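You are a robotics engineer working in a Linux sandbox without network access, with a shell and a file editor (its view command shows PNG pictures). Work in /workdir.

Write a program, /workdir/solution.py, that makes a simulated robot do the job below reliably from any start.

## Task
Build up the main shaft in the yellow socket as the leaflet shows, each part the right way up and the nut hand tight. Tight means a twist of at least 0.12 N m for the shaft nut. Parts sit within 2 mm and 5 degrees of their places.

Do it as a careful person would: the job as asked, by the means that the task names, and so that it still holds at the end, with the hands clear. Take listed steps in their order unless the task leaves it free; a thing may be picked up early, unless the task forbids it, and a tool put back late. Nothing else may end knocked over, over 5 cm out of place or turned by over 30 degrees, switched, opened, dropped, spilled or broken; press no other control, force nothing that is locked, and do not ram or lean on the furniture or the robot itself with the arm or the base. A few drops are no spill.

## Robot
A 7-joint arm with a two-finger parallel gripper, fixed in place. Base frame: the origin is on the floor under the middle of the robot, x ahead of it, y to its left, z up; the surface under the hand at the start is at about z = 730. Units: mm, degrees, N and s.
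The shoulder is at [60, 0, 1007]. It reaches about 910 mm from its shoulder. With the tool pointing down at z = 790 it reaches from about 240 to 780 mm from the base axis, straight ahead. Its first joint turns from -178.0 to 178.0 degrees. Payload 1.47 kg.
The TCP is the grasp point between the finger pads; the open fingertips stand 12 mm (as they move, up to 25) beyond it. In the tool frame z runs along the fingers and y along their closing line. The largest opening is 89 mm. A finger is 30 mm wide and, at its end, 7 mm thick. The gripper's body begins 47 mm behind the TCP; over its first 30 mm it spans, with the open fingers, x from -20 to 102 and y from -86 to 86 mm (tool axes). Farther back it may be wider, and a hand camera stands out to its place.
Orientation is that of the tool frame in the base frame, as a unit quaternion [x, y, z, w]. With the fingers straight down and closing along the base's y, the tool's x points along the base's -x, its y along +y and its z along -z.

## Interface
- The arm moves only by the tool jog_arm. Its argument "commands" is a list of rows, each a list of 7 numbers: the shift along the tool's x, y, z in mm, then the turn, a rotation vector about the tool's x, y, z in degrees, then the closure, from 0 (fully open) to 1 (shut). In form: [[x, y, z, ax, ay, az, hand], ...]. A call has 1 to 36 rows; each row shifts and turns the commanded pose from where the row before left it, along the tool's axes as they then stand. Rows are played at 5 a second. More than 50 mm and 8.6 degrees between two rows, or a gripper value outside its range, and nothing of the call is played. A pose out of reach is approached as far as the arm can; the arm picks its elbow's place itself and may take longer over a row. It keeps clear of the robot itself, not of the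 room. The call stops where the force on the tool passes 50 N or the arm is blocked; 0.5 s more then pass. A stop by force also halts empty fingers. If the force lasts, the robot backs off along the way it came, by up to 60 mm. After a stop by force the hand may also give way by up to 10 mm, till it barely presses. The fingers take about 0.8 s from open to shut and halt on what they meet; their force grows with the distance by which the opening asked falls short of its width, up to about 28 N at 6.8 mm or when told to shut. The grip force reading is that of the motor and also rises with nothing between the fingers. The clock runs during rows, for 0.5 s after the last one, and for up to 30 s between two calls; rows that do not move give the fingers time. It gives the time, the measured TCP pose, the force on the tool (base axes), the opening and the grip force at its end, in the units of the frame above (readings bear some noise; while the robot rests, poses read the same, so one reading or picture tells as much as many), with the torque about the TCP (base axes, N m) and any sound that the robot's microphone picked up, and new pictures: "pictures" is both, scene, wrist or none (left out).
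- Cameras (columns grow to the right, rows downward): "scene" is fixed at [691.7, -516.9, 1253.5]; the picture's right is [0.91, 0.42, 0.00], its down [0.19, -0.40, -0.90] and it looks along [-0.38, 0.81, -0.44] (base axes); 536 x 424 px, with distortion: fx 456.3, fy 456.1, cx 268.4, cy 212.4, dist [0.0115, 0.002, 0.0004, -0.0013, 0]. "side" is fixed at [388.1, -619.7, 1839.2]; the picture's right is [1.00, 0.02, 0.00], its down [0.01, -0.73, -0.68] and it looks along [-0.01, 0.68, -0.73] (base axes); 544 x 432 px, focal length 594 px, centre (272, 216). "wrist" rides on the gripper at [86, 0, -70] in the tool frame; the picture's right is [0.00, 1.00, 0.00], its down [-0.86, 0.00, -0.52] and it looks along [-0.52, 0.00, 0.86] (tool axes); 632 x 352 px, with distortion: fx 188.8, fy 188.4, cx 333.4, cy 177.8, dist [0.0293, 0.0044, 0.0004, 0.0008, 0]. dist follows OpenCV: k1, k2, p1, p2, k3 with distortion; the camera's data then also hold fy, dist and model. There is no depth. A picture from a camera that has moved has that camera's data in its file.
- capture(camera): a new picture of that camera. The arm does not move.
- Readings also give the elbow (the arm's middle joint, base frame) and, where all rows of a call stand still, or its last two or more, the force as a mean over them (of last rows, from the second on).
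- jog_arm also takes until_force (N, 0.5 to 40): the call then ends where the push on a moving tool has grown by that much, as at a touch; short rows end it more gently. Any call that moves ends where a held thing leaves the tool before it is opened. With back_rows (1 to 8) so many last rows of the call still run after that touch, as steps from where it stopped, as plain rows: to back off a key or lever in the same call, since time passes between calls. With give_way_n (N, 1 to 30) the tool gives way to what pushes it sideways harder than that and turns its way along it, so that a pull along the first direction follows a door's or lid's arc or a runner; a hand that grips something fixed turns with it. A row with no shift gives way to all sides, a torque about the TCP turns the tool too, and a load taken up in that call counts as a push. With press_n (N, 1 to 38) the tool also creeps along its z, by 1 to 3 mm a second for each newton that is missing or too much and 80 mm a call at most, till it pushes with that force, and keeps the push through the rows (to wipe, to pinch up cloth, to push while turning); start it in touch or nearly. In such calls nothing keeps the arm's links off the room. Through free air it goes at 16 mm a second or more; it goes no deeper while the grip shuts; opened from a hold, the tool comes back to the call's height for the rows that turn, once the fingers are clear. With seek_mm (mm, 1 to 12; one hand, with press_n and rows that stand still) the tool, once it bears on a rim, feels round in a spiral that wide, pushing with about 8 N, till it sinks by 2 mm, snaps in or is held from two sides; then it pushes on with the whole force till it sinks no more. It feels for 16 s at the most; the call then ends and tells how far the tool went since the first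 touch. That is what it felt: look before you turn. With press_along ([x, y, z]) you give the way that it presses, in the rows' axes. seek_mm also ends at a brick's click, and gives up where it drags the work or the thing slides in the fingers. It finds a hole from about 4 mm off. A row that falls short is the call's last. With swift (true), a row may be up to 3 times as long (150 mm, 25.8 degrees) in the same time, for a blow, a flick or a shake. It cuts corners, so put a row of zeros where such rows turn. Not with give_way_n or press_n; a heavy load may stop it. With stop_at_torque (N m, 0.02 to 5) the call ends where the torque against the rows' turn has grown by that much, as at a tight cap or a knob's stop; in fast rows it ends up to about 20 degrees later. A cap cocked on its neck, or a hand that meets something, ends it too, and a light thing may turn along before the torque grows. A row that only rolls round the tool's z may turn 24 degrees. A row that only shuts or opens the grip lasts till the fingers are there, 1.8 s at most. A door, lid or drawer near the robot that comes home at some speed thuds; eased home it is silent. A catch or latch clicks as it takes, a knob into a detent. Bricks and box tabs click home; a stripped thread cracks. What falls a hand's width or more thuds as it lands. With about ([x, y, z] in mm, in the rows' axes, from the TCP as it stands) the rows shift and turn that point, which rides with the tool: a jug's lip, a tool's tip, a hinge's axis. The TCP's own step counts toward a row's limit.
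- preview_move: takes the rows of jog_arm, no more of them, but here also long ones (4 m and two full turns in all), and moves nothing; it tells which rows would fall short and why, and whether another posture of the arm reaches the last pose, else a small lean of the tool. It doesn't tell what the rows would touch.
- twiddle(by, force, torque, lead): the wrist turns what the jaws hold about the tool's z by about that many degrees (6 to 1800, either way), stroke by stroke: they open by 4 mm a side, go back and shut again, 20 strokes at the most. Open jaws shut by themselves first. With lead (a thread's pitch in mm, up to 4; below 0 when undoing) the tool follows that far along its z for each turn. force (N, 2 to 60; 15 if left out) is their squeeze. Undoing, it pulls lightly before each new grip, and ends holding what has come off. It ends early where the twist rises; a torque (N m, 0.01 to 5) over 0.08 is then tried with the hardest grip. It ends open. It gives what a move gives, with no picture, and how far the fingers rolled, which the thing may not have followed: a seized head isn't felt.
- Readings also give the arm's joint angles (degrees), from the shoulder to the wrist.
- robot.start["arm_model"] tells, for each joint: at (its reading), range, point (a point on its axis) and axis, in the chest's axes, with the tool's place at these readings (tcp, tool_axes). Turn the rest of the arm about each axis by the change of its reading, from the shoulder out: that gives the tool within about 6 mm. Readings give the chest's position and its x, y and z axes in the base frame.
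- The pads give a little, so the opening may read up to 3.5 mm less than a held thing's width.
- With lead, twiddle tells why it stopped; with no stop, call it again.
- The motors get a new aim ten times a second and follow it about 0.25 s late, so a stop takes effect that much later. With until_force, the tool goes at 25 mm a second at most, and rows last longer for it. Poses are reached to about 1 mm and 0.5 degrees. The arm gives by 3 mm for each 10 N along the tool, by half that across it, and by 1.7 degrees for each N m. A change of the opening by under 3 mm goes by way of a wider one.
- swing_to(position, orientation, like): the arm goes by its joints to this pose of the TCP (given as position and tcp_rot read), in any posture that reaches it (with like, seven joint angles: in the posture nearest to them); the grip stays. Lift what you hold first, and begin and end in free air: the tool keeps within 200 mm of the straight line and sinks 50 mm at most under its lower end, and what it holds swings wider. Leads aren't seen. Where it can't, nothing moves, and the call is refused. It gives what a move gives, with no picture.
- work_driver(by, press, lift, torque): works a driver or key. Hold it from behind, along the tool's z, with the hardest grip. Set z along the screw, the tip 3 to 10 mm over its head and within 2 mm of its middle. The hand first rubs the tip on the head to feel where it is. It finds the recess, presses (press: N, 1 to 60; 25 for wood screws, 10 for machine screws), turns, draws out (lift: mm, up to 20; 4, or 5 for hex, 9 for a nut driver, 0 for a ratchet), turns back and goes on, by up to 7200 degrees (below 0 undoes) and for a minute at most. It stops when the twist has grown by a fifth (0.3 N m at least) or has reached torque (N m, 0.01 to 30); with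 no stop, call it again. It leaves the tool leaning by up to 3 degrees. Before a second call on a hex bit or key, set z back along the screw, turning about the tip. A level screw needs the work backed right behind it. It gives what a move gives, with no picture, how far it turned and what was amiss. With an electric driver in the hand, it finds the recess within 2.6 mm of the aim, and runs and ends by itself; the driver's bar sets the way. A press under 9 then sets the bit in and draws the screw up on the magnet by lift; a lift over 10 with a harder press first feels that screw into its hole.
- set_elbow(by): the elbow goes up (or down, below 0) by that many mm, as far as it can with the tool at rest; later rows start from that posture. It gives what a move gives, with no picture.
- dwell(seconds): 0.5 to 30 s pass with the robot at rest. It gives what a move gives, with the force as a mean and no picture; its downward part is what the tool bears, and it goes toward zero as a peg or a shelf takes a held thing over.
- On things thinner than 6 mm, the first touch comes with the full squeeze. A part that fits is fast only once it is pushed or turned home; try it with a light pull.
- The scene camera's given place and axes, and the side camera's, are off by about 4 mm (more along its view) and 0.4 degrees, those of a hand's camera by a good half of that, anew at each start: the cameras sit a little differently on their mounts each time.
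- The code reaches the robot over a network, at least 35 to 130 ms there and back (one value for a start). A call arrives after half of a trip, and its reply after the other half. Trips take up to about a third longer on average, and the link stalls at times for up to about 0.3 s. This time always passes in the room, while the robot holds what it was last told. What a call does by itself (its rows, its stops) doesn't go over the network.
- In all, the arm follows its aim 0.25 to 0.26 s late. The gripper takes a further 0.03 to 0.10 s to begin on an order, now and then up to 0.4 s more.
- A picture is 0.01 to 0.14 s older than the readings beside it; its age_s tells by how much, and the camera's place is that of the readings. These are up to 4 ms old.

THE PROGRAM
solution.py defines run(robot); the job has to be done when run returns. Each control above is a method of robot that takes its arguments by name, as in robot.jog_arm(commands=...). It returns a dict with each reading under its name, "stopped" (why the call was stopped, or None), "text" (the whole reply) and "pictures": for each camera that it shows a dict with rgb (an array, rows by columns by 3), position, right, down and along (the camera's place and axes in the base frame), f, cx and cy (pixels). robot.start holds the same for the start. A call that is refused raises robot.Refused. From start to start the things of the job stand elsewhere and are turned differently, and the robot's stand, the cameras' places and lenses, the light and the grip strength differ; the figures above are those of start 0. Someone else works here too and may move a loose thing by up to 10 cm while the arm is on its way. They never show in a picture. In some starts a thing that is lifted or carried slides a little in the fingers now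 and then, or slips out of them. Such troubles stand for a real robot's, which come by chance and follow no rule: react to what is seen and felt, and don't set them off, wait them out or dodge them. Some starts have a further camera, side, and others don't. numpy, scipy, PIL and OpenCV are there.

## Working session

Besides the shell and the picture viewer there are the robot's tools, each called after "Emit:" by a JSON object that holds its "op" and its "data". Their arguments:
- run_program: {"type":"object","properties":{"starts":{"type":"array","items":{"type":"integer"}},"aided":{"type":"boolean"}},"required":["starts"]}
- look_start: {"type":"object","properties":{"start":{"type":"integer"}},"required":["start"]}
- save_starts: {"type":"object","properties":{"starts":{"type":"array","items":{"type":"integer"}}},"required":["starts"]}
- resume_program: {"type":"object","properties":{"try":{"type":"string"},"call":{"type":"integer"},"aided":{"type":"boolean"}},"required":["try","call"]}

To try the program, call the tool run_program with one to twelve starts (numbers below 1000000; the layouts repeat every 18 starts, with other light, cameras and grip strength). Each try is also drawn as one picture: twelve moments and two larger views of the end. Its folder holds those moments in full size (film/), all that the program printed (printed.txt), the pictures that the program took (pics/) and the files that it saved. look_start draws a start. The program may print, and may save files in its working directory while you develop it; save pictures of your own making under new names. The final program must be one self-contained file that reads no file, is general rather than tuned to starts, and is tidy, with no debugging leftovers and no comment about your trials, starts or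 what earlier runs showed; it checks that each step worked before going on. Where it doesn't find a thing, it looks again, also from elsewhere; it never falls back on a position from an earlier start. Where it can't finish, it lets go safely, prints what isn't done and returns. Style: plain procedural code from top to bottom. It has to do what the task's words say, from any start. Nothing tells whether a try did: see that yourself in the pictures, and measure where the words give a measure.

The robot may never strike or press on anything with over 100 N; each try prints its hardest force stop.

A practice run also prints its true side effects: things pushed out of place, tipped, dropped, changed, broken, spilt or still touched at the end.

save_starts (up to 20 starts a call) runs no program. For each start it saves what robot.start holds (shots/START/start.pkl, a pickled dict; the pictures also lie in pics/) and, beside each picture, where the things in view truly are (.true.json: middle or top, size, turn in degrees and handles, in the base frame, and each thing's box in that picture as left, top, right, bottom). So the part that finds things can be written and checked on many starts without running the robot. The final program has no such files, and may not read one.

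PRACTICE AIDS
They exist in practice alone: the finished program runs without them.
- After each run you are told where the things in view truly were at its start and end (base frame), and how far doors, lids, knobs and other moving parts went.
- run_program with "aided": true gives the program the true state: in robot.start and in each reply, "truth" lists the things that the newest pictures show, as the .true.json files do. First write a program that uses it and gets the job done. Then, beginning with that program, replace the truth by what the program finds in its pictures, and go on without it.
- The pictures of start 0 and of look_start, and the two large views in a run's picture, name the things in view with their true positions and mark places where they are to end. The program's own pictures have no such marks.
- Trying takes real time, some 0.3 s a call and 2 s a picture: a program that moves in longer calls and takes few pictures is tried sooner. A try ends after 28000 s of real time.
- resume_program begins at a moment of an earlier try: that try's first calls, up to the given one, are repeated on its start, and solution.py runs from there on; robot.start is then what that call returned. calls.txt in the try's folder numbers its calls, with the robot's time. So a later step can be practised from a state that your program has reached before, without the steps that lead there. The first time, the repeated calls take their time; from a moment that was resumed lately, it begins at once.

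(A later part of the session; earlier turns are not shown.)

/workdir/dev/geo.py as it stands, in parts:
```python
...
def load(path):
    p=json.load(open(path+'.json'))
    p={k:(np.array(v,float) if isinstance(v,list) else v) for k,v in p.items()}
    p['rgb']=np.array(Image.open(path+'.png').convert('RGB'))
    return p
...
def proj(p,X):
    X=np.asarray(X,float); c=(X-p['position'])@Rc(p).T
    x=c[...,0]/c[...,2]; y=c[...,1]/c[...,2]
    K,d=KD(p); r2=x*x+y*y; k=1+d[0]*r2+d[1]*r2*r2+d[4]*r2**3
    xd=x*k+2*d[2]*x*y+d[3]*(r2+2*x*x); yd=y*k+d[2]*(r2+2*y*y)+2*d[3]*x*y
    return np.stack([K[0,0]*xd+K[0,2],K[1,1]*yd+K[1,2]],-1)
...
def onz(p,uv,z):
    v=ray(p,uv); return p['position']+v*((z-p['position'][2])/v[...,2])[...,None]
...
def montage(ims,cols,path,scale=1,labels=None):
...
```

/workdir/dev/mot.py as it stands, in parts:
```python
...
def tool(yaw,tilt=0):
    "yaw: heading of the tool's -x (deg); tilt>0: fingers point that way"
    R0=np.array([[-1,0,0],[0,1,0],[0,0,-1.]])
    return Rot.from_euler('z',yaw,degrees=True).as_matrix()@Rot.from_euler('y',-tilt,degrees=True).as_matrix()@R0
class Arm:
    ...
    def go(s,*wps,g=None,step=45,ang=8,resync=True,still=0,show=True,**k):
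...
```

Emit:
{"op": "run_program", "data": {"starts": [0]}}

```text
start 0: the program ran to its end; ended at 24 s after 11 calls; force stops 0; side effects: none; picture: runs/004_start0/film.png
truly, at the start (base frame, mm): 
truly, at the end (base frame, mm): 
[-0.61770498 -0.60336357  0.50437383] 44.32709393232922
t 2.2 p [ 330.5  378.6 1122.2] err [ 0.5 -1.4 -0.8] [ 0.02 -0.02  0.22] F [0.5, 0.2, 0.5] M [-0.01, 0.03, 0.0] gap 88.8 0.2 stop None q [83.9, -25.8, -21.9, 124.8, -22.2, 52.9, -153.5]
clock: 2.2
position: [330.5, 378.6, 1122.2]
tcp_rot: [-0.367, 0.896, 0.095, 0.232]
wrist_force: [0.5, 0.2, 0.5]
moment: [-0.01, 0.03, 0.0]
finger_gap: 88.8
gripper_force: 0.2
joint angles: [83.9, -25.8, -21.9, 124.8, -22.2, 52.9, -153.5]
elbow: [72.8, -84.0, 1292.2]
joints allow a turn about the tool's z of: [360.0, -50.0]
chest position: [-0.0, 0.2, 1007.1]
chest axes: [[1.0, 0.0, 0.0], [0.0, 1.0, 0.0], [0.0, 0.0, 1.0]]
t 5.0 p [445.8 595.4 990.1] err [-0.6 -0.3  1. ] [ 0.09  0.03 -0.13] F [-0.2, -0.2, 0.5] M [0.02, -0.01, 0.0] gap 88.8 0.0 stop None q [78.2, 29.7, -24.8, 86.9, 7.9, 37.5, -169.9]
t 7.0 p [513.4 527.8 989.2] err [-0.7  1.5  0.1] [ 0.06  0.02 -0.03] F [-0.2, 0.6, 0.0] M [0.0, -0.01, -0.01] gap 88.8 0.1 stop None q [57.4, 24.7, -8.9, 92.1, 1.6, 34.6, -175.1]
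t 9.0 p [586.  456.6 986.3] err [ 1.2  2.6 -2.8] [ 0.09  0.03 -0.13] F [0.3, -0.1, 0.2] M [0.0, 0.01, 0.04] gap 88.8 0.1 stop None q [21.2, 26.4, 23.3, 92.0, -13.7, 34.9, -175.4]
t 10.4 p [654.4 382.6 992.1] err [ 1.9 -2.   3. ] [-0.16 -0.1   0.06] F [1.1, -0.1, -0.5] M [0.05, 0.03, 0.01] gap 88.8 0.0 stop None q [-5.9, 36.5, 49.3, 86.3, -31.1, 41.5, -175.4]
t 12.2 p [623.1 353.7 916.1] err [ 0.1 -0.5 -0.5] [-0.08 -0.07  0.19] F [1.1, -0.5, 0.7] M [0.02, 0.0, 0.03] gap 88.8 0.1 stop None q [-14.6, 36.3, 52.1, 102.9, -40.1, 29.1, -168.8]
t 14.2 p [570.9 440.7 961.7] err [-2.3 -1.3  1. ] [-0.18  0.32 -0.06] F [0.0, -0.4, -0.9] M [0.0, 0.01, 0.02] gap 88.8 0.2 stop None q [-3.5, 33.1, 52.5, 97.9, -39.7, 36.0, -159.2]
t 15.6 p [502.4 516.  959.7] err [-0.1  1.6 -1. ] [ 0.17 -0.17 -0.15] F [0.5, -0.5, 0.0] M [-0.02, 0.01, 0.0] gap 88.8 0.1 stop None q [9.2, 32.5, 49.1, 96.6, -44.5, 37.4, -146.5]
t 17.0 p [416.5 566.  916.1] err [-0.4  0.7 -0.5] [ 0.05 -0.25 -0.03] F [-0.3, 0.6, 0.5] M [-0.02, -0.01, 0.01] gap 88.8 0.1 stop None q [21.4, 32.9, 44.0, 100.3, -52.7, 35.0, -130.2]
t 19.4 p [373.7 562.2 858.8] err [ 0.7 -0.3 -0.8] [-0.01  0.12  0.09] F [-0.5, -0.9, 0.4] M [-0.03, -0.01, 0.0] gap 88.8 0.1 stop None q [26.6, 33.4, 38.8, 107.0, -61.3, 29.1, -118.2]
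t 23.7 p [618.1 311.4 860.2] err [-2.3  2.1  0.6] [-0.06  0.18  0.24] F [0.0, -0.6, -0.5] M [-0.04, 0.01, -0.01] gap 88.8 0.1 stop None q [-25.0, 44.0, 57.4, 108.7, -57.3, 26.1, -160.9]
```

```bash
cd /workdir/dev; ls ../runs/004_start0 ../runs/004_start0/pics; cat ../runs/004_start0/calls.txt | cut -c1-200; python3 -c "
from geo import *
import glob
fs=sorted(glob.glob('../runs/004_start0/pics/*wrist.png'))
montage([np.array(Image.open(f).convert('RGB'))[::-1,::-1] for f in fs],3,'../pics/a.png',labels=[f[-13:] for f in fs])
"
```

```text
../runs/004_start0:
calls.txt
film
film.png
pics
printed.txt
solution.py

../runs/004_start0/pics:
000_scene.json
000_scene.png
000_side.json
000_side.png
000_wrist.json
000_wrist.png
001_wrist.json
001_wrist.png
002_wrist.json
002_wrist.png
004_wrist.json
004_wrist.png
005_wrist.json
005_wrist.png
006_wrist.json
006_wrist.png
008_wrist.json
008_wrist.png
009_wrist.json
009_wrist.png
010_wrist.json
010_wrist.png
012_wrist.json
012_wrist.png
013_scene.json
013_scene.png
013_wrist.json
013_wrist.png
014_scene.json
014_scene.png
014_wrist.json
014_wrist.png
1 2.2 s jog_arm
2 5.0 s jog_arm
3 7.0 s jog_arm
4 9.0 s jog_arm
5 10.4 s jog_arm
6 12.2 s jog_arm
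7 14.2 s jog_arm
8 15.6 s jog_arm
9 17.0 s jog_arm
10 19.4 s jog_arm
11 23.7 s jog_arm
```

View /workdir/pics/a.png

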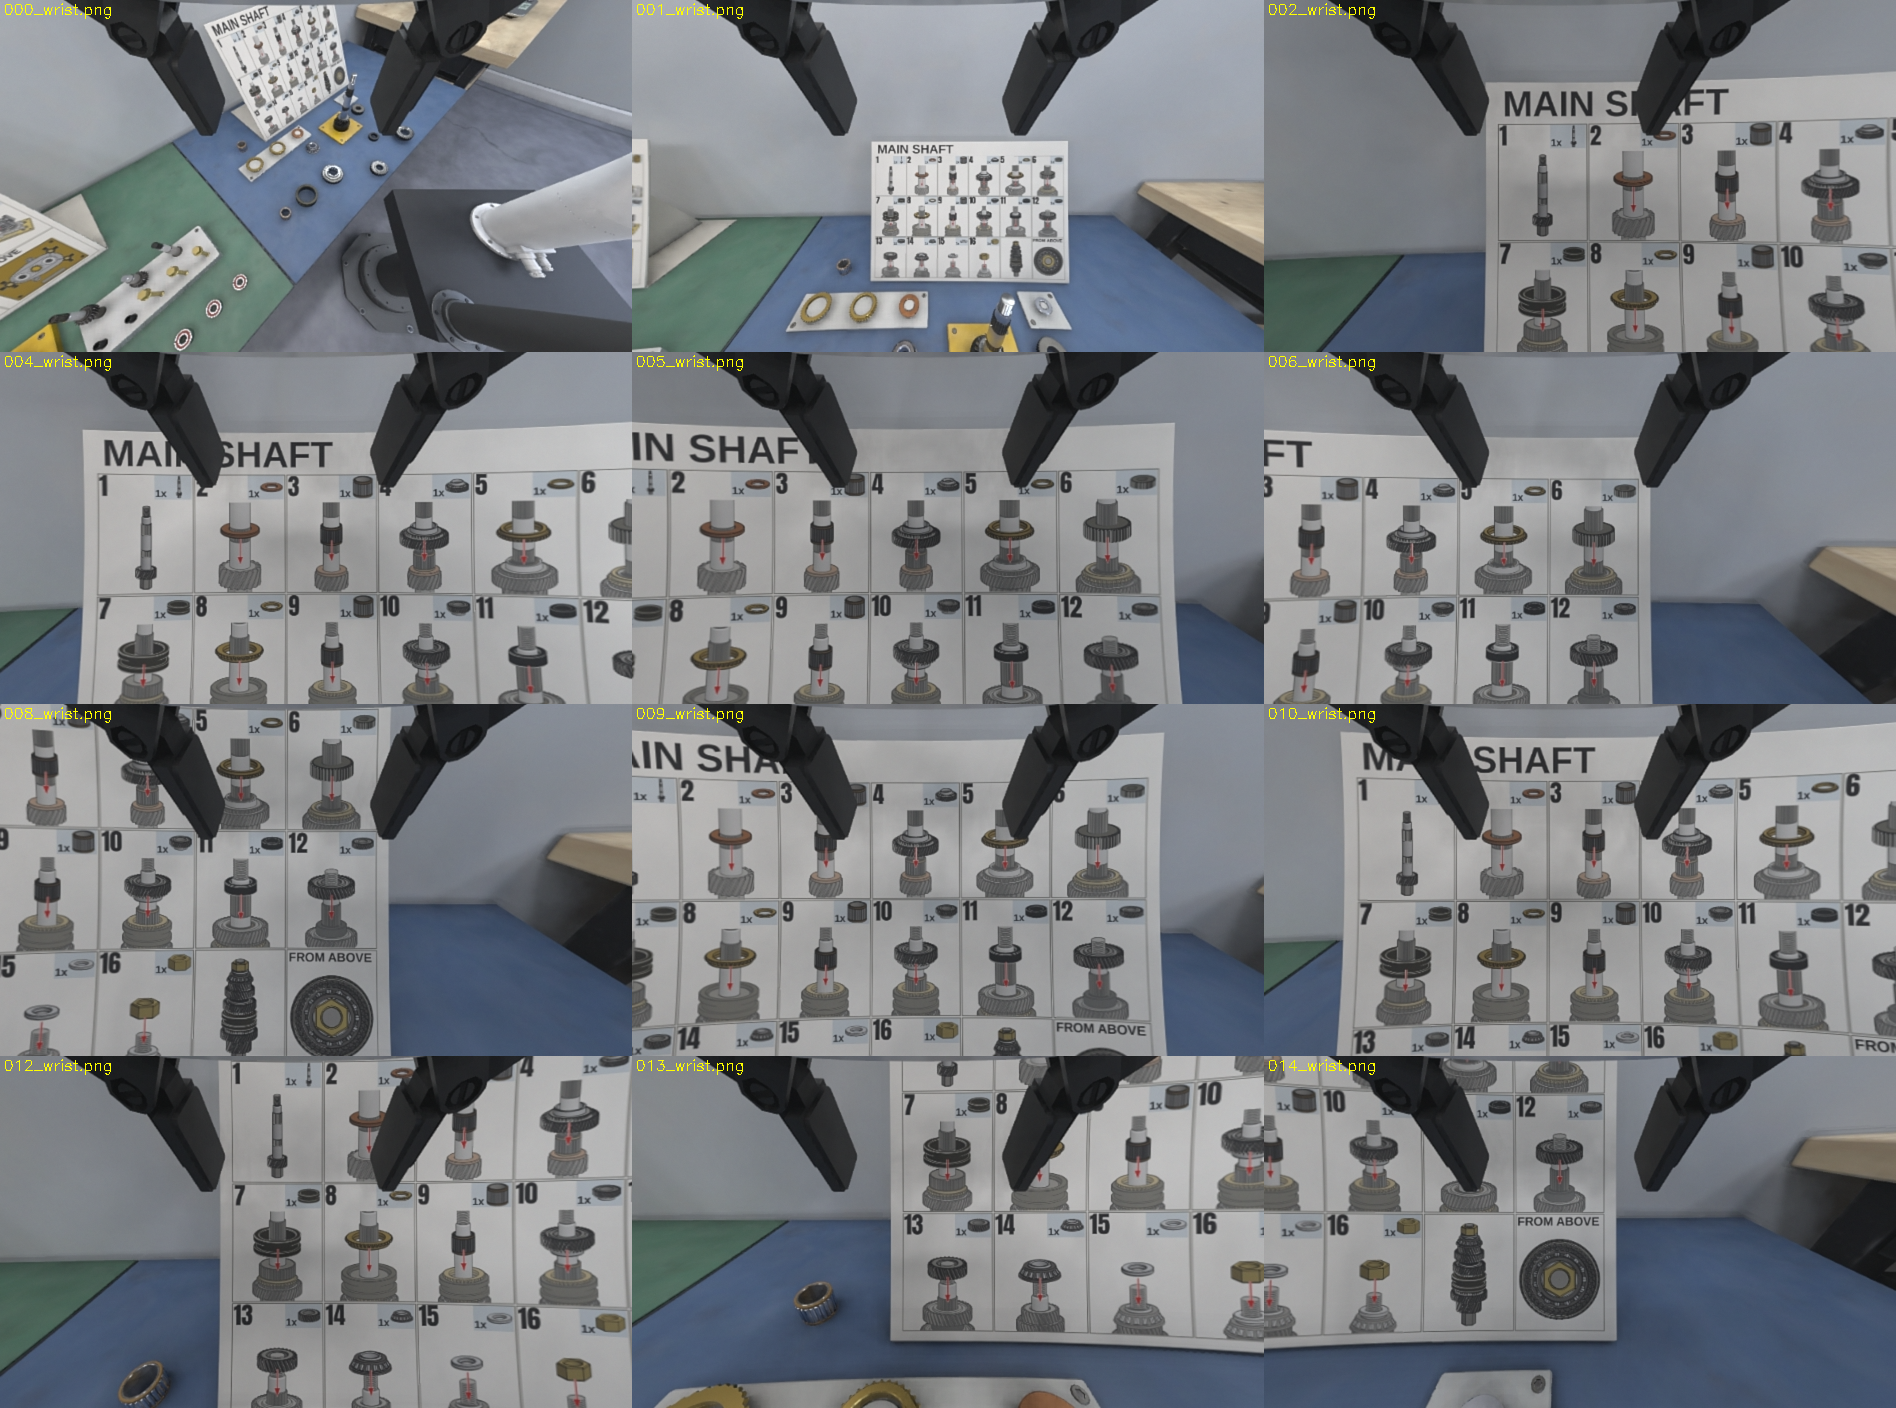

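```bash
cd /workdir/dev; python3 -c "
from geo import *
g=lambda n:np.array(Image.open(f'../runs/004_start0/pics/{n:03d}_wrist.png').convert('RGB'))[::-1,::-1]
def en(a): return np.clip((a/170.)**0.7*255,0,255).astype(np.uint8)
montage([en(g(5)[115:352,30:560]),en(g(9)[180:352,30:560])],1,'../pics/a.png',3.4)
montage([en(g(13)[150:290,250:632]),en(g(14)[150:290,0:382]),en(g(8)[240:352,0:382])],1,'../pics/b.png',4)
"
```

```text
(no output)
```

View /workdir/pics/a.png

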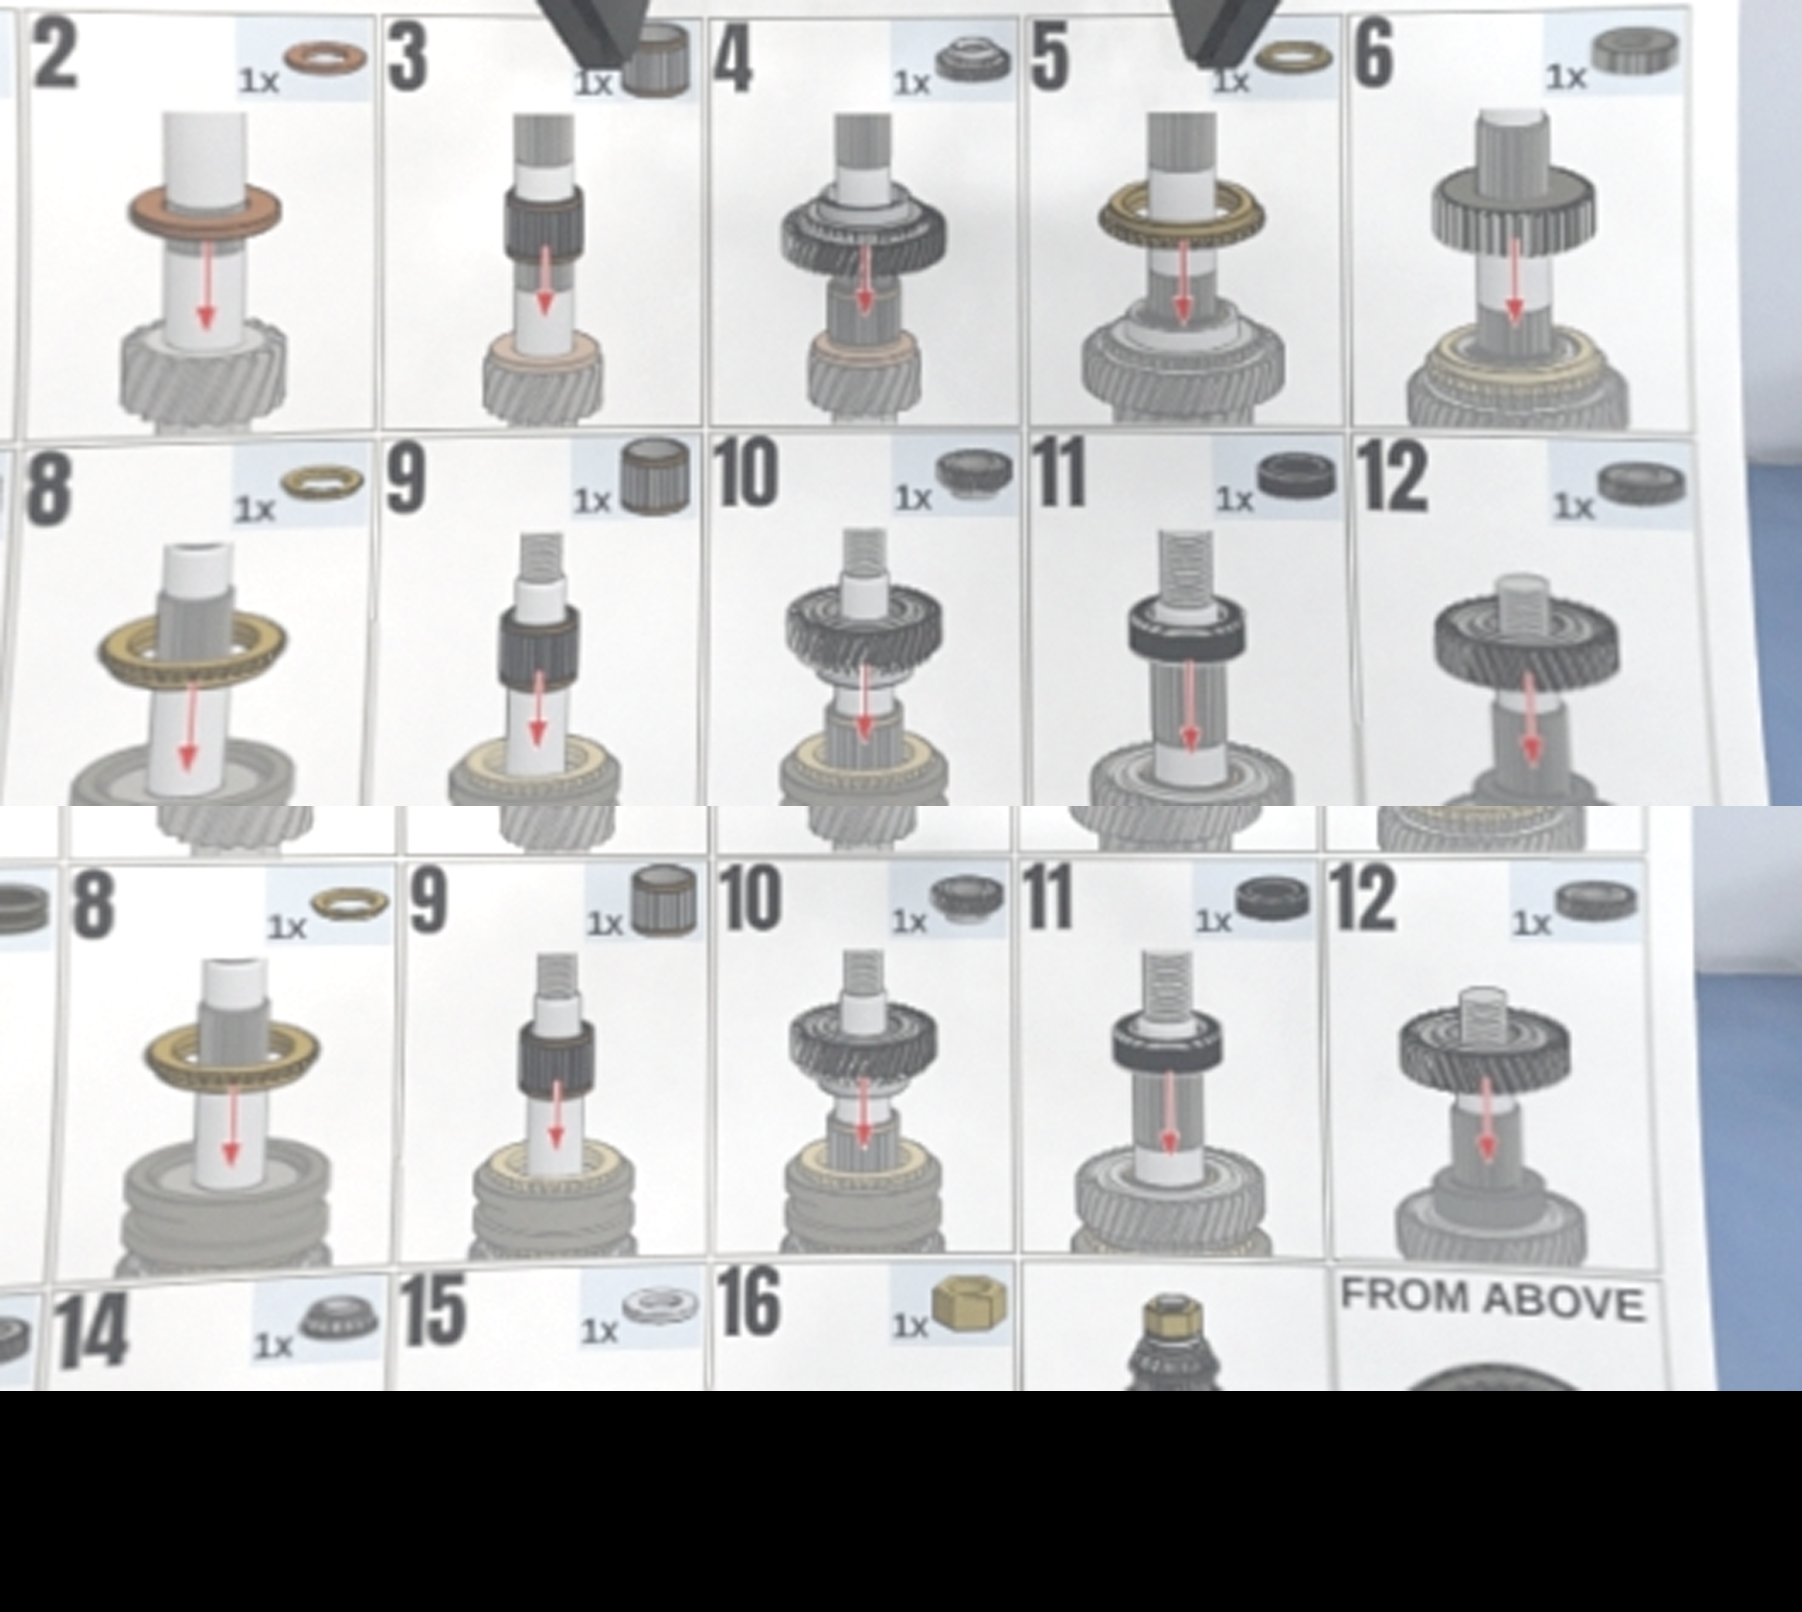

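View /workdir/pics/b.png

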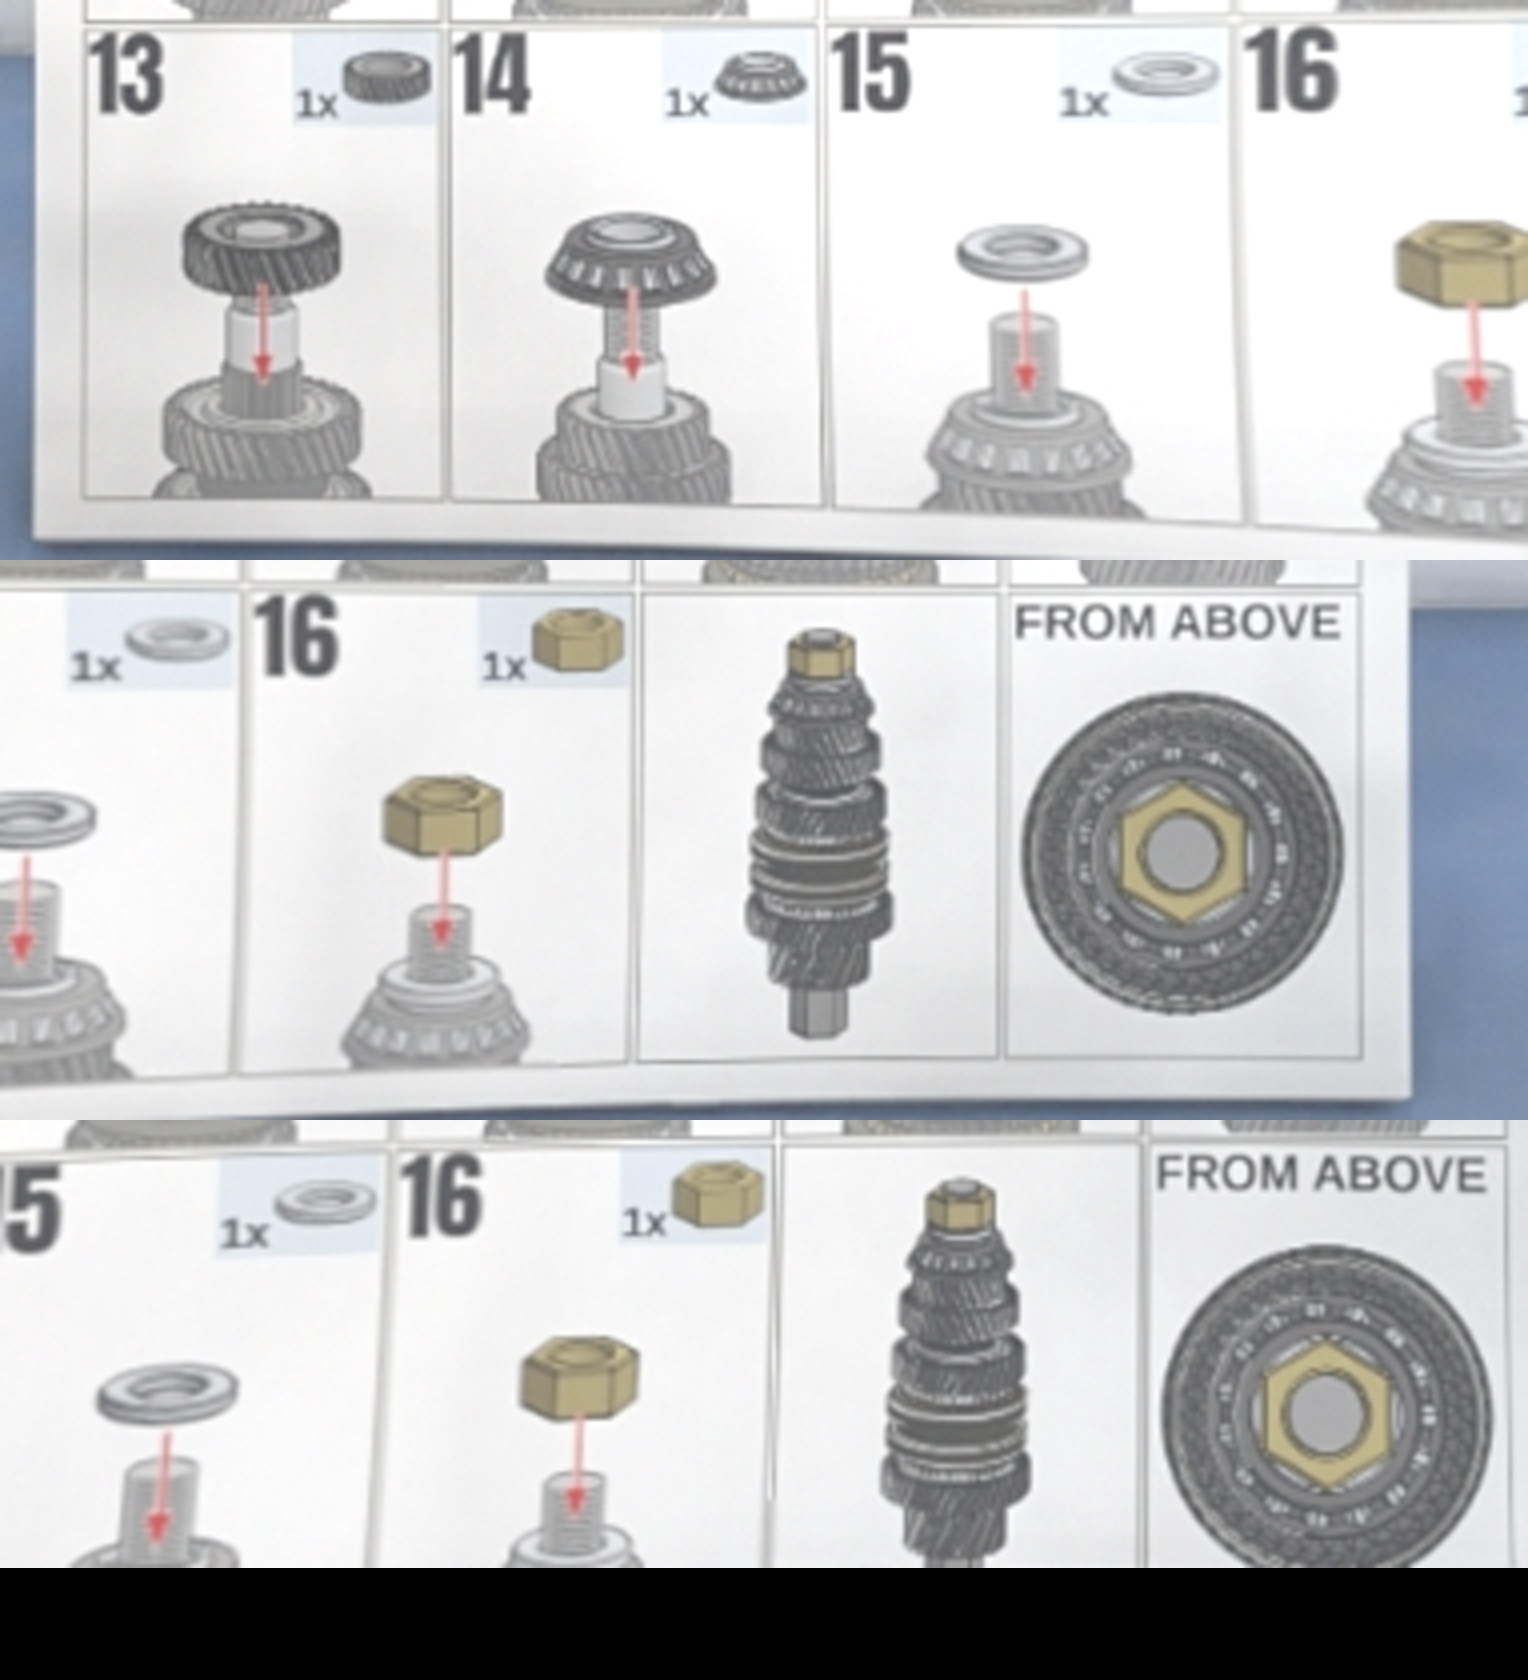

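```bash
cd /workdir; cat > dev/t1.py <<'E'
from geo import *
a=load('../shots/0/pics/000_scene');b=load('../shots/0/pics/000_side')
z=lambda x,y:(160+(x+.5)/4-.5,50+(y+.5)/4-.5)
for n,ub in dict(n1=z(371,410),n2=z(41,547),sleeve=z(106,606),g4=z(200,697),taper=z(360,645),g12=z(211,868),spacer=z(416,887),g10=z(416,1005),hub=z(629,848),nut=z(751,971),g13=z(898,1189),r1=z(267,455),r2=z(351,520),cu=z(439,583),w=z(728,798)).items():
    print(n,onz(b,ub,738).round(0))
E
cd dev; python3 t1.py
```

```text
n1 [307. 649. 738.]
n2 [ 94. 507. 738.]
sleeve [144. 453. 738.]
g4 [212. 374. 738.]
taper [310. 421. 738.]
g12 [231. 239. 738.]
spacer [352. 228. 738.]
g10 [354. 145. 738.]
hub [477. 259. 738.]
nut [543. 172. 738.]
g13 [611.  33. 738.]
r1 [238. 600. 738.]
r2 [299. 537. 738.]
cu [359. 478. 738.]
w [538. 299. 738.]
```

```bash
cd /workdir; cat > solution.py <<'E'
import sys; sys.path.insert(0,'/workdir/dev')
from mot import *
def run(robot):
    A=Arm(robot)
    A.go(([330,300,1050],tool(-90)))
    for p in ([200,450,1000],[330,270,1000],[520,100,1000]):
        A.go((p,tool(-135)),pictures='wrist',still=1)
    P=[560,-200,1010]
    A.go((P,tool(-158)),pictures='scene',still=1)
    A.go((P,None),g=1,pictures='both',still=6)
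    A.go((P,tool(-68)),pictures='scene',still=1)
    for g in (0.8,0.6,0.4,0.2,0):
        A.go((P,None),g=g,pictures='both',still=3)
    A.go((P,tool(-248)),pictures='scene',still=1)
E
```

```text
(no output)
```

Emit:
{"op": "run_program", "data": {"starts": [0]}}

```text
start 0: the program ran to its end; ended at 31 s after 13 calls; force stops 0; side effects: none; picture: runs/005_start0/film.png
truly, at the start (base frame, mm): 
truly, at the end (base frame, mm): 
t 3.0 p [ 329.6  300.  1049.2] err [-0.4  0.  -0.8] [-0.    0.16  0.16] F [0.5, 0.2, 0.6] M [-0.02, 0.03, 0.01] gap 88.8 0.2 stop None q [66.2, -15.4, -15.9, 118.7, -4.2, 76.2, -38.3]
t 5.2 p [ 198.8  449.4 1000.8] err [-1.2 -0.6  0.8] [-0.21 -0.09 -0.08] F [0.1, 1.2, 0.1] M [0.0, -0.01, 0.02] gap 88.8 0.0 stop None q [71.0, -0.9, 1.9, 112.3, -0.1, 68.8, 28.0]
t 7.0 p [333.  270.4 999.9] err [ 3.   0.4 -0.1] [ 0.04 -0.11 -0.23] F [0.3, 0.1, 0.5] M [-0.01, 0.03, 0.0] gap 88.8 0.0 stop None q [60.9, -18.3, -14.4, 129.5, -4.8, 68.3, 4.2]
t 9.2 p [518.9 102.8 997. ] err [-1.1  2.8 -3. ] [ 0.11  0.04 -0.08] F [0.6, 0.5, -0.7] M [0.01, 0.0, 0.01] gap 88.8 0.0 stop None q [47.2, -1.2, -34.4, 113.1, -0.6, 67.9, -31.8]
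t 11.6 p [ 562.4 -201.2 1013.2] err [ 2.4 -1.2  3.2] [-0.09 -0.13  0.37] F [0.2, -0.1, 0.0] M [0.03, 0.01, -0.01] gap 88.8 0.0 stop None q [22.6, 18.7, -52.4, 93.6, 15.3, 75.2, -54.7]
t 13.6 p [ 560.  -199.6 1009.1] err [ 0.   0.4 -0.9] [ 0.09  0.13 -0.  ] F [0.7, -0.1, 0.1] M [0.0, 0.01, 0.0] gap 0.2 22.2 stop None q [23.1, 18.1, -52.4, 94.8, 14.8, 74.4, -54.4]
t 16.9 p [ 559.3 -199.6 1009.5] err [-0.7  0.4 -0.5] [-0.06 -0.09 -0.08] F [0.3, 0.3, -0.5] M [-0.01, 0.03, 0.02] gap 0.2 22.0 stop None q [13.3, 14.8, -40.1, 95.3, 9.9, 73.3, -140.5]
t 18.7 p [ 559.8 -199.8 1009.5] err [-0.2  0.2 -0.5] [ 0.   -0.   -0.16] F [-0.2, 0.4, -0.2] M [-0.01, 0.0, -0.05] gap 18.3 0.1 stop None q [13.2, 14.9, -40.1, 95.1, 10.0, 73.4, -140.5]
t 20.4 p [ 559.8 -199.8 1010.5] err [-0.2  0.2  0.5] [0. 0. 0.] F [0.2, 0.1, 0.1] M [0.03, 0.0, -0.02] gap 35.9 0.0 stop None q [13.2, 14.9, -40.1, 95.0, 10.0, 73.6, -140.5]
t 22.0 p [ 560.3 -200.3 1009.8] err [ 0.3 -0.3 -0.2] [0. 0. 0.] F [0.5, 0.6, 1.4] M [0.04, -0.01, 0.0] gap 52.7 0.1 stop None q [13.1, 15.0, -40.0, 95.0, 10.1, 73.5, -140.6]
t 23.7 p [ 560.3 -200.3 1009.7] err [ 0.3 -0.3 -0.3] [0. 0. 0.] F [0.1, 0.5, -0.1] M [0.02, -0.03, 0.0] gap 70.8 0.0 stop None q [13.1, 15.0, -40.0, 95.0, 10.1, 73.5, -140.6]
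t 25.5 p [ 560.2 -200.  1010.7] err [0.2 0.  0.7] [0. 0. 0.] F [-0.1, 1.1, -0.8] M [-0.02, 0.01, 0.0] gap 88.6 0.1 stop None q [13.1, 15.0, -40.0, 94.9, 10.0, 73.6, -140.6]
t 31.0 p [ 559.3 -200.1 1011.1] err [-0.7 -0.1  1.1] [ 0.25 -0.03  0.17] F [-0.1, 0.5, 0.2] M [-0.01, -0.01, 0.03] gap 88.6 0.1 stop None q [33.7, 25.2, -68.5, 94.0, 24.2, 77.4, 29.5]
```

```bash
cd /workdir/dev; ls ../runs/005_start0/pics/*.png | xargs -n1 basename | tr '\n' ' '; python3 -c "
from geo import *
import glob
fs=sorted(glob.glob('../runs/005_start0/pics/*scene.png'))[1:]
montage([np.array(Image.open(f).convert('RGB')) for f in fs],3,'../pics/a.png',labels=[f[-13:] for f in fs])
fs=sorted(glob.glob('../runs/005_start0/pics/*wrist.png'))[1:]
montage([np.array(Image.open(f).convert('RGB')) for f in fs],3,'../pics/b.png',labels=[f[-13:] for f in fs])
"
```

```text
000_scene.png 000_side.png 000_wrist.png 002_wrist.png 004_wrist.png 005_wrist.png 006_scene.png 007_scene.png 007_wrist.png 008_scene.png 009_scene.png 009_wrist.png 010_scene.png 010_wrist.png 011_scene.png 011_wrist.png 012_scene.png 012_wrist.png 013_scene.png 013_wrist.png 014_scene.png 
```

View /workdir/pics/a.png

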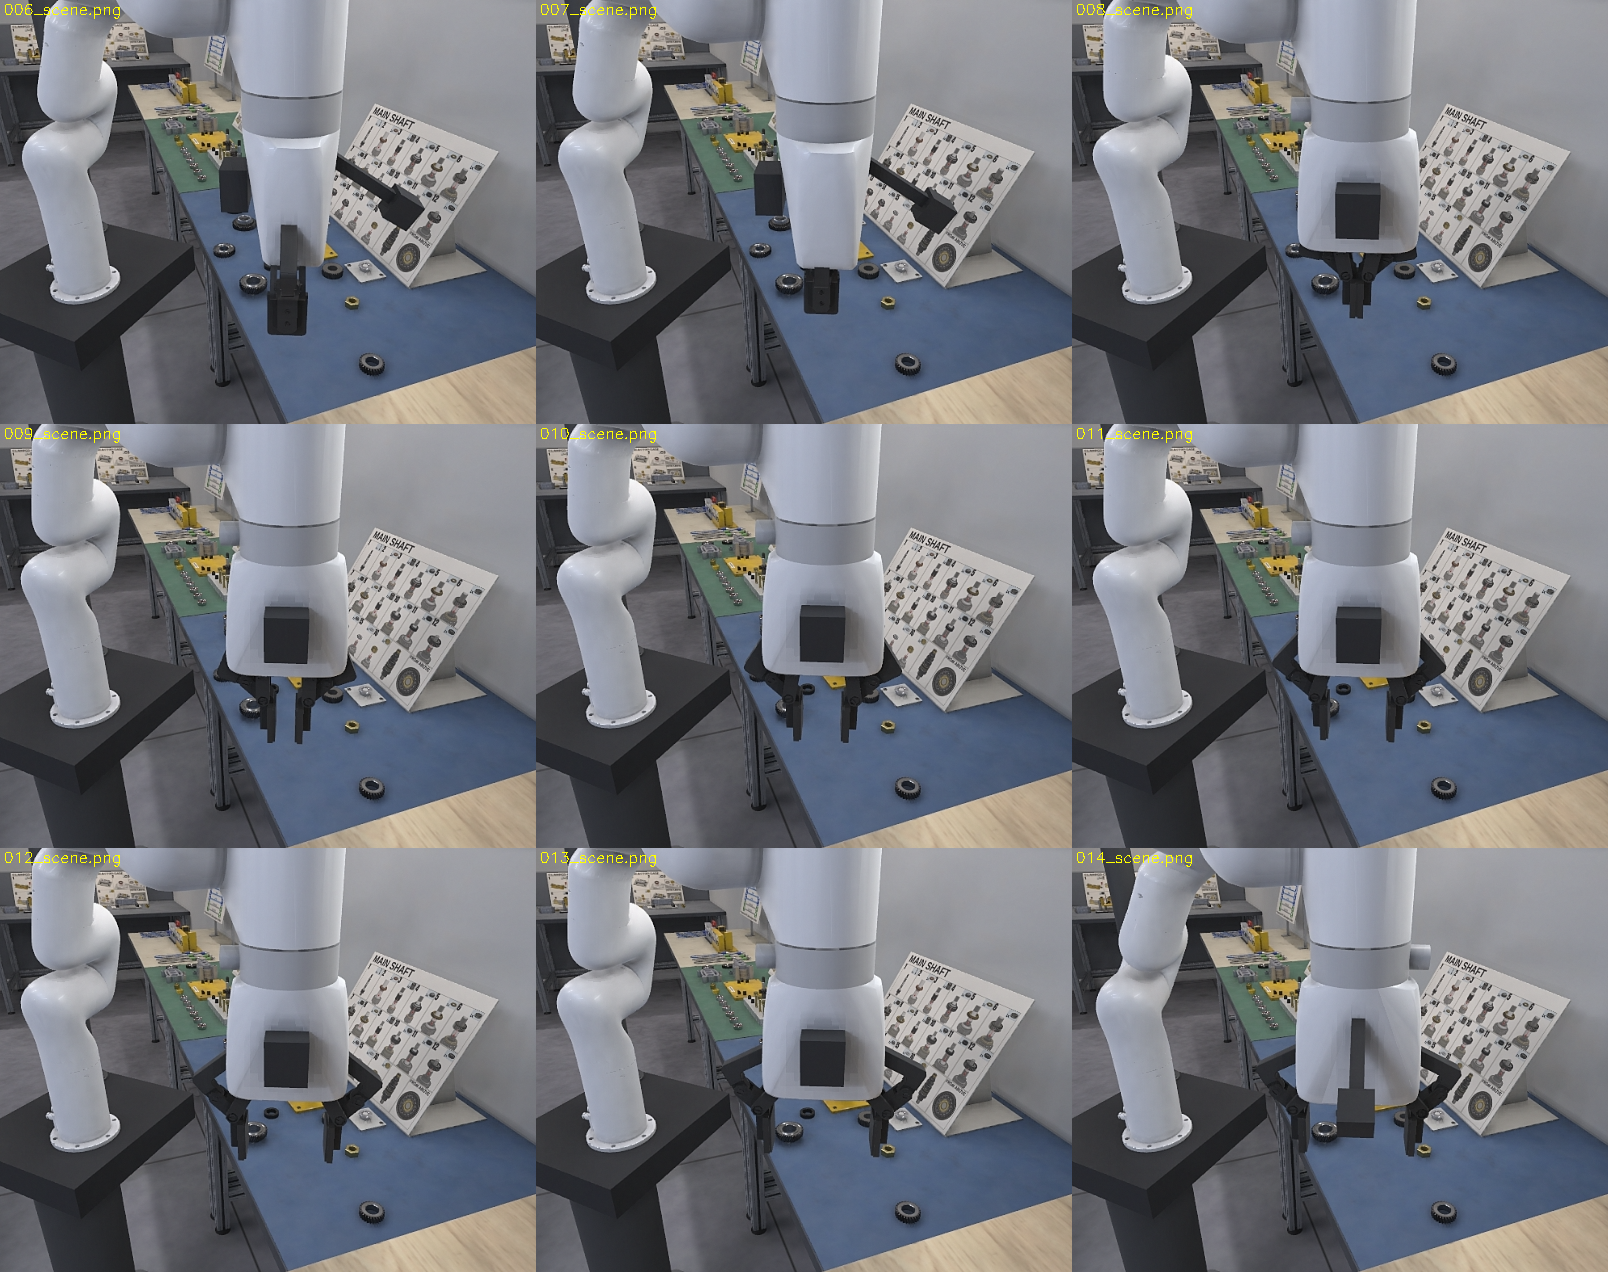

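View /workdir/pics/b.png

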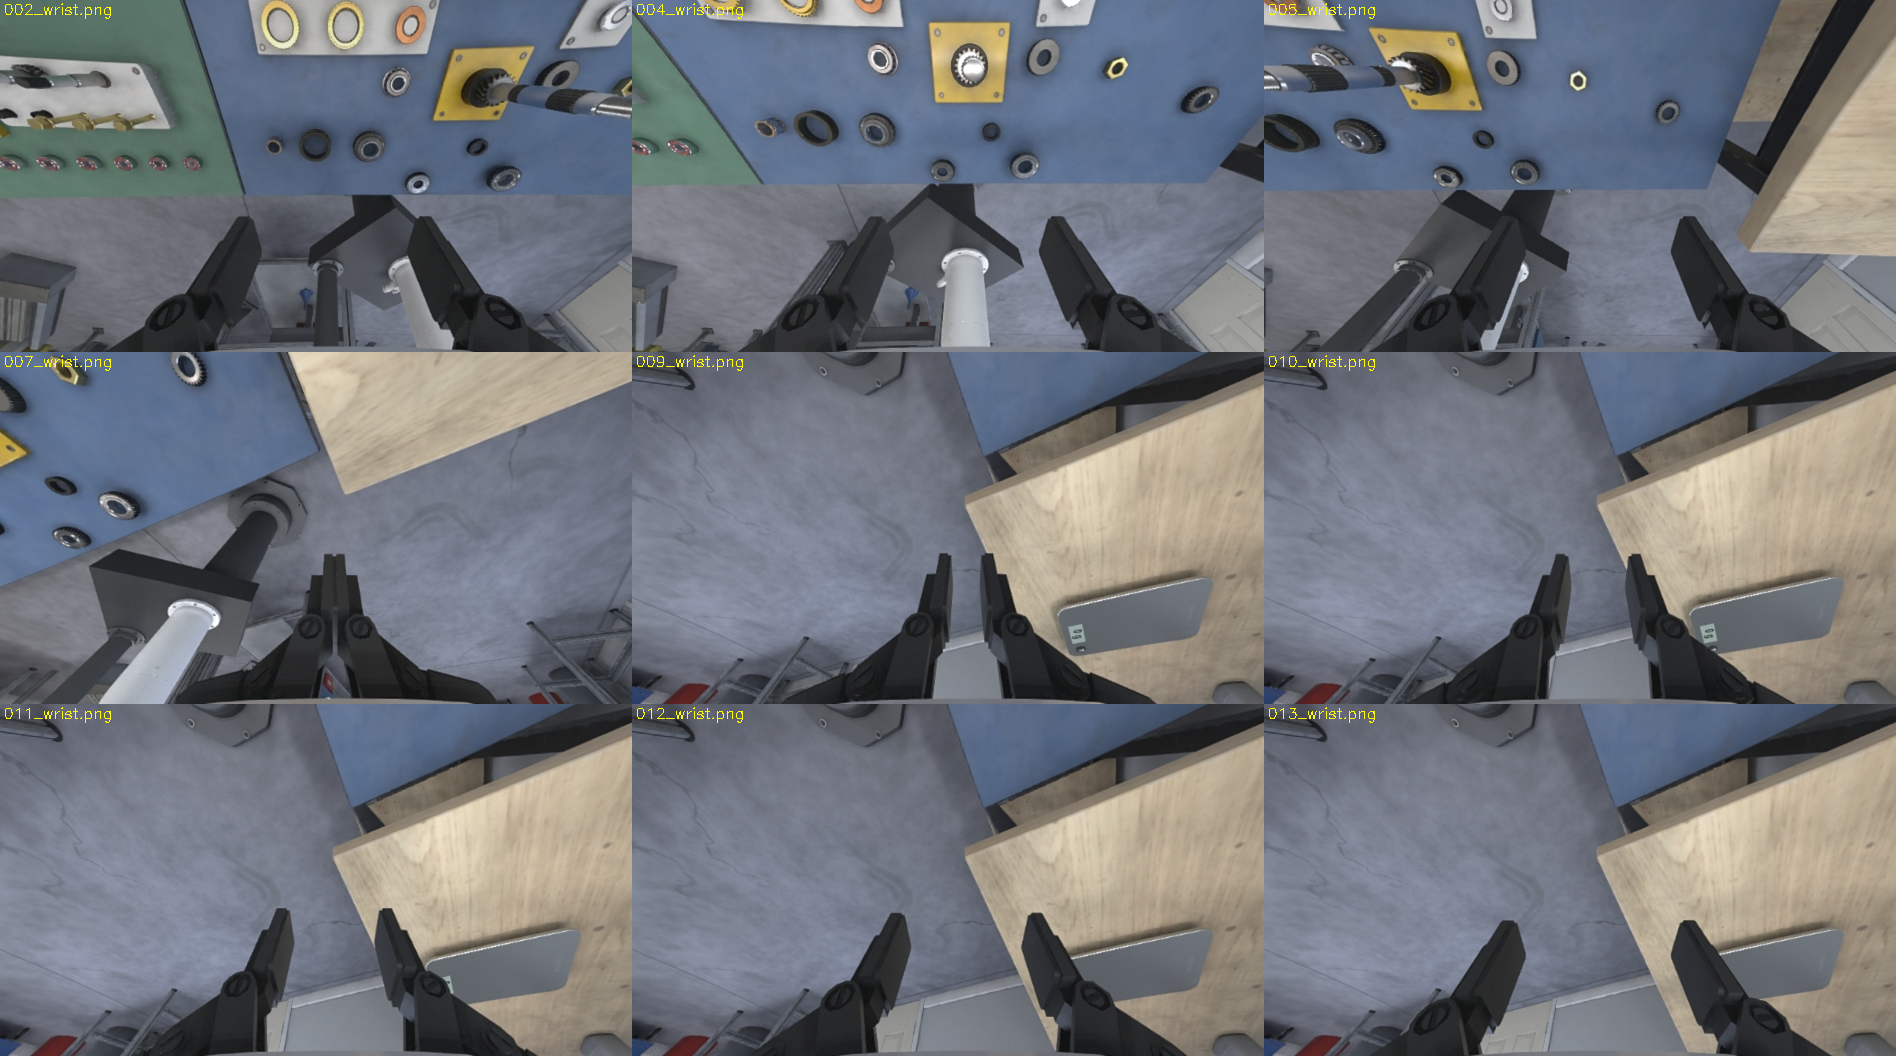

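```bash
cd /workdir/dev; cat > t2.py <<'E'
from geo import *
from mot import *
def rect(p,P,R,ax,lim=(-130,130,-260,40),s=3):
    xs=np.arange(lim[0],lim[1],1/s); zs=np.arange(lim[2],lim[3],1/s)
    X,Z=np.meshgrid(xs,zs)
    W=np.array(P)+X[...,None]*R[:,ax]+Z[...,None]*R[:,2]
    uv=proj(p,W).astype(np.float32)
    im=cv2.remap(p['rgb'],uv[...,0],uv[...,1],cv2.INTER_CUBIC)
    im=np.clip((im/255.)**0.6*255,0,255).astype(np.uint8)
    for x in range(-120,121,20):
        u=int((x-lim[0])*s); im[::4,u]=(255,0,0); cv2.putText(im,str(x),(u,12),0,0.4,(255,255,0),1)
    for z in range(-240,40,20):
        v=int((z-lim[2])*s); im[v,::4]=(255,0,0); cv2.putText(im,str(z),(0,v),0,0.4,(255,255,0),1)
    return im
a=rect(load('../runs/005_start0/pics/007_scene'),[560,-199.6,1009.1],tool(-158),0)
b=rect(load('../runs/005_start0/pics/011_scene'),[560.3,-200.3,1009.8],tool(-68),1)
montage([a,b],2,'../pics/a.png')
E
python3 t2.py
cd ..; cat > solution.py <<'E'
import sys; sys.path.insert(0,'/workdir/dev')
from mot import *
def run(robot):
    A=Arm(robot)
    S=np.array([393,332.])
    L=[('n2',94,507,-45),('sleeve',144,453,-45),('g4',212,374,-45),('g12',231,239,0),('taper',310,421,-20),('r1',238,600,10),('r2',299,537,10),('cu',359,478,10),
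       ('spacer',352,228,-270),('g10',354,145,-240),('hub',477,259,-240),('w',538,299,-250),('nut',543,172,-220),('g13',611,33,-220)]
    yaw0=0
    for n,x,y,yaw in L:
        print(n)
        R=tool(yaw)
        w=[([A.p[0],A.p[1],980],A.R)]
        for yy in np.linspace(yaw0,yaw,int(abs(yaw-yaw0)/60)+2)[1:-1]: w.append(([330,300,980],tool(yy)))
        yaw0=yaw
        p=np.array([x,y,800.])-R[:,0]*10
        A.go(*w,([p[0],p[1],980],R),g=0.3,show=False)
        A.go((p+[0,0,30],R),pictures='wrist',still=1)
        p=np.array([x,y,785.])+R[:,0]*5
        A.go((p,R),pictures='wrist',still=1)
    A.go(([A.p[0],A.p[1],980],A.R))
E
```

```text
(no output)
```

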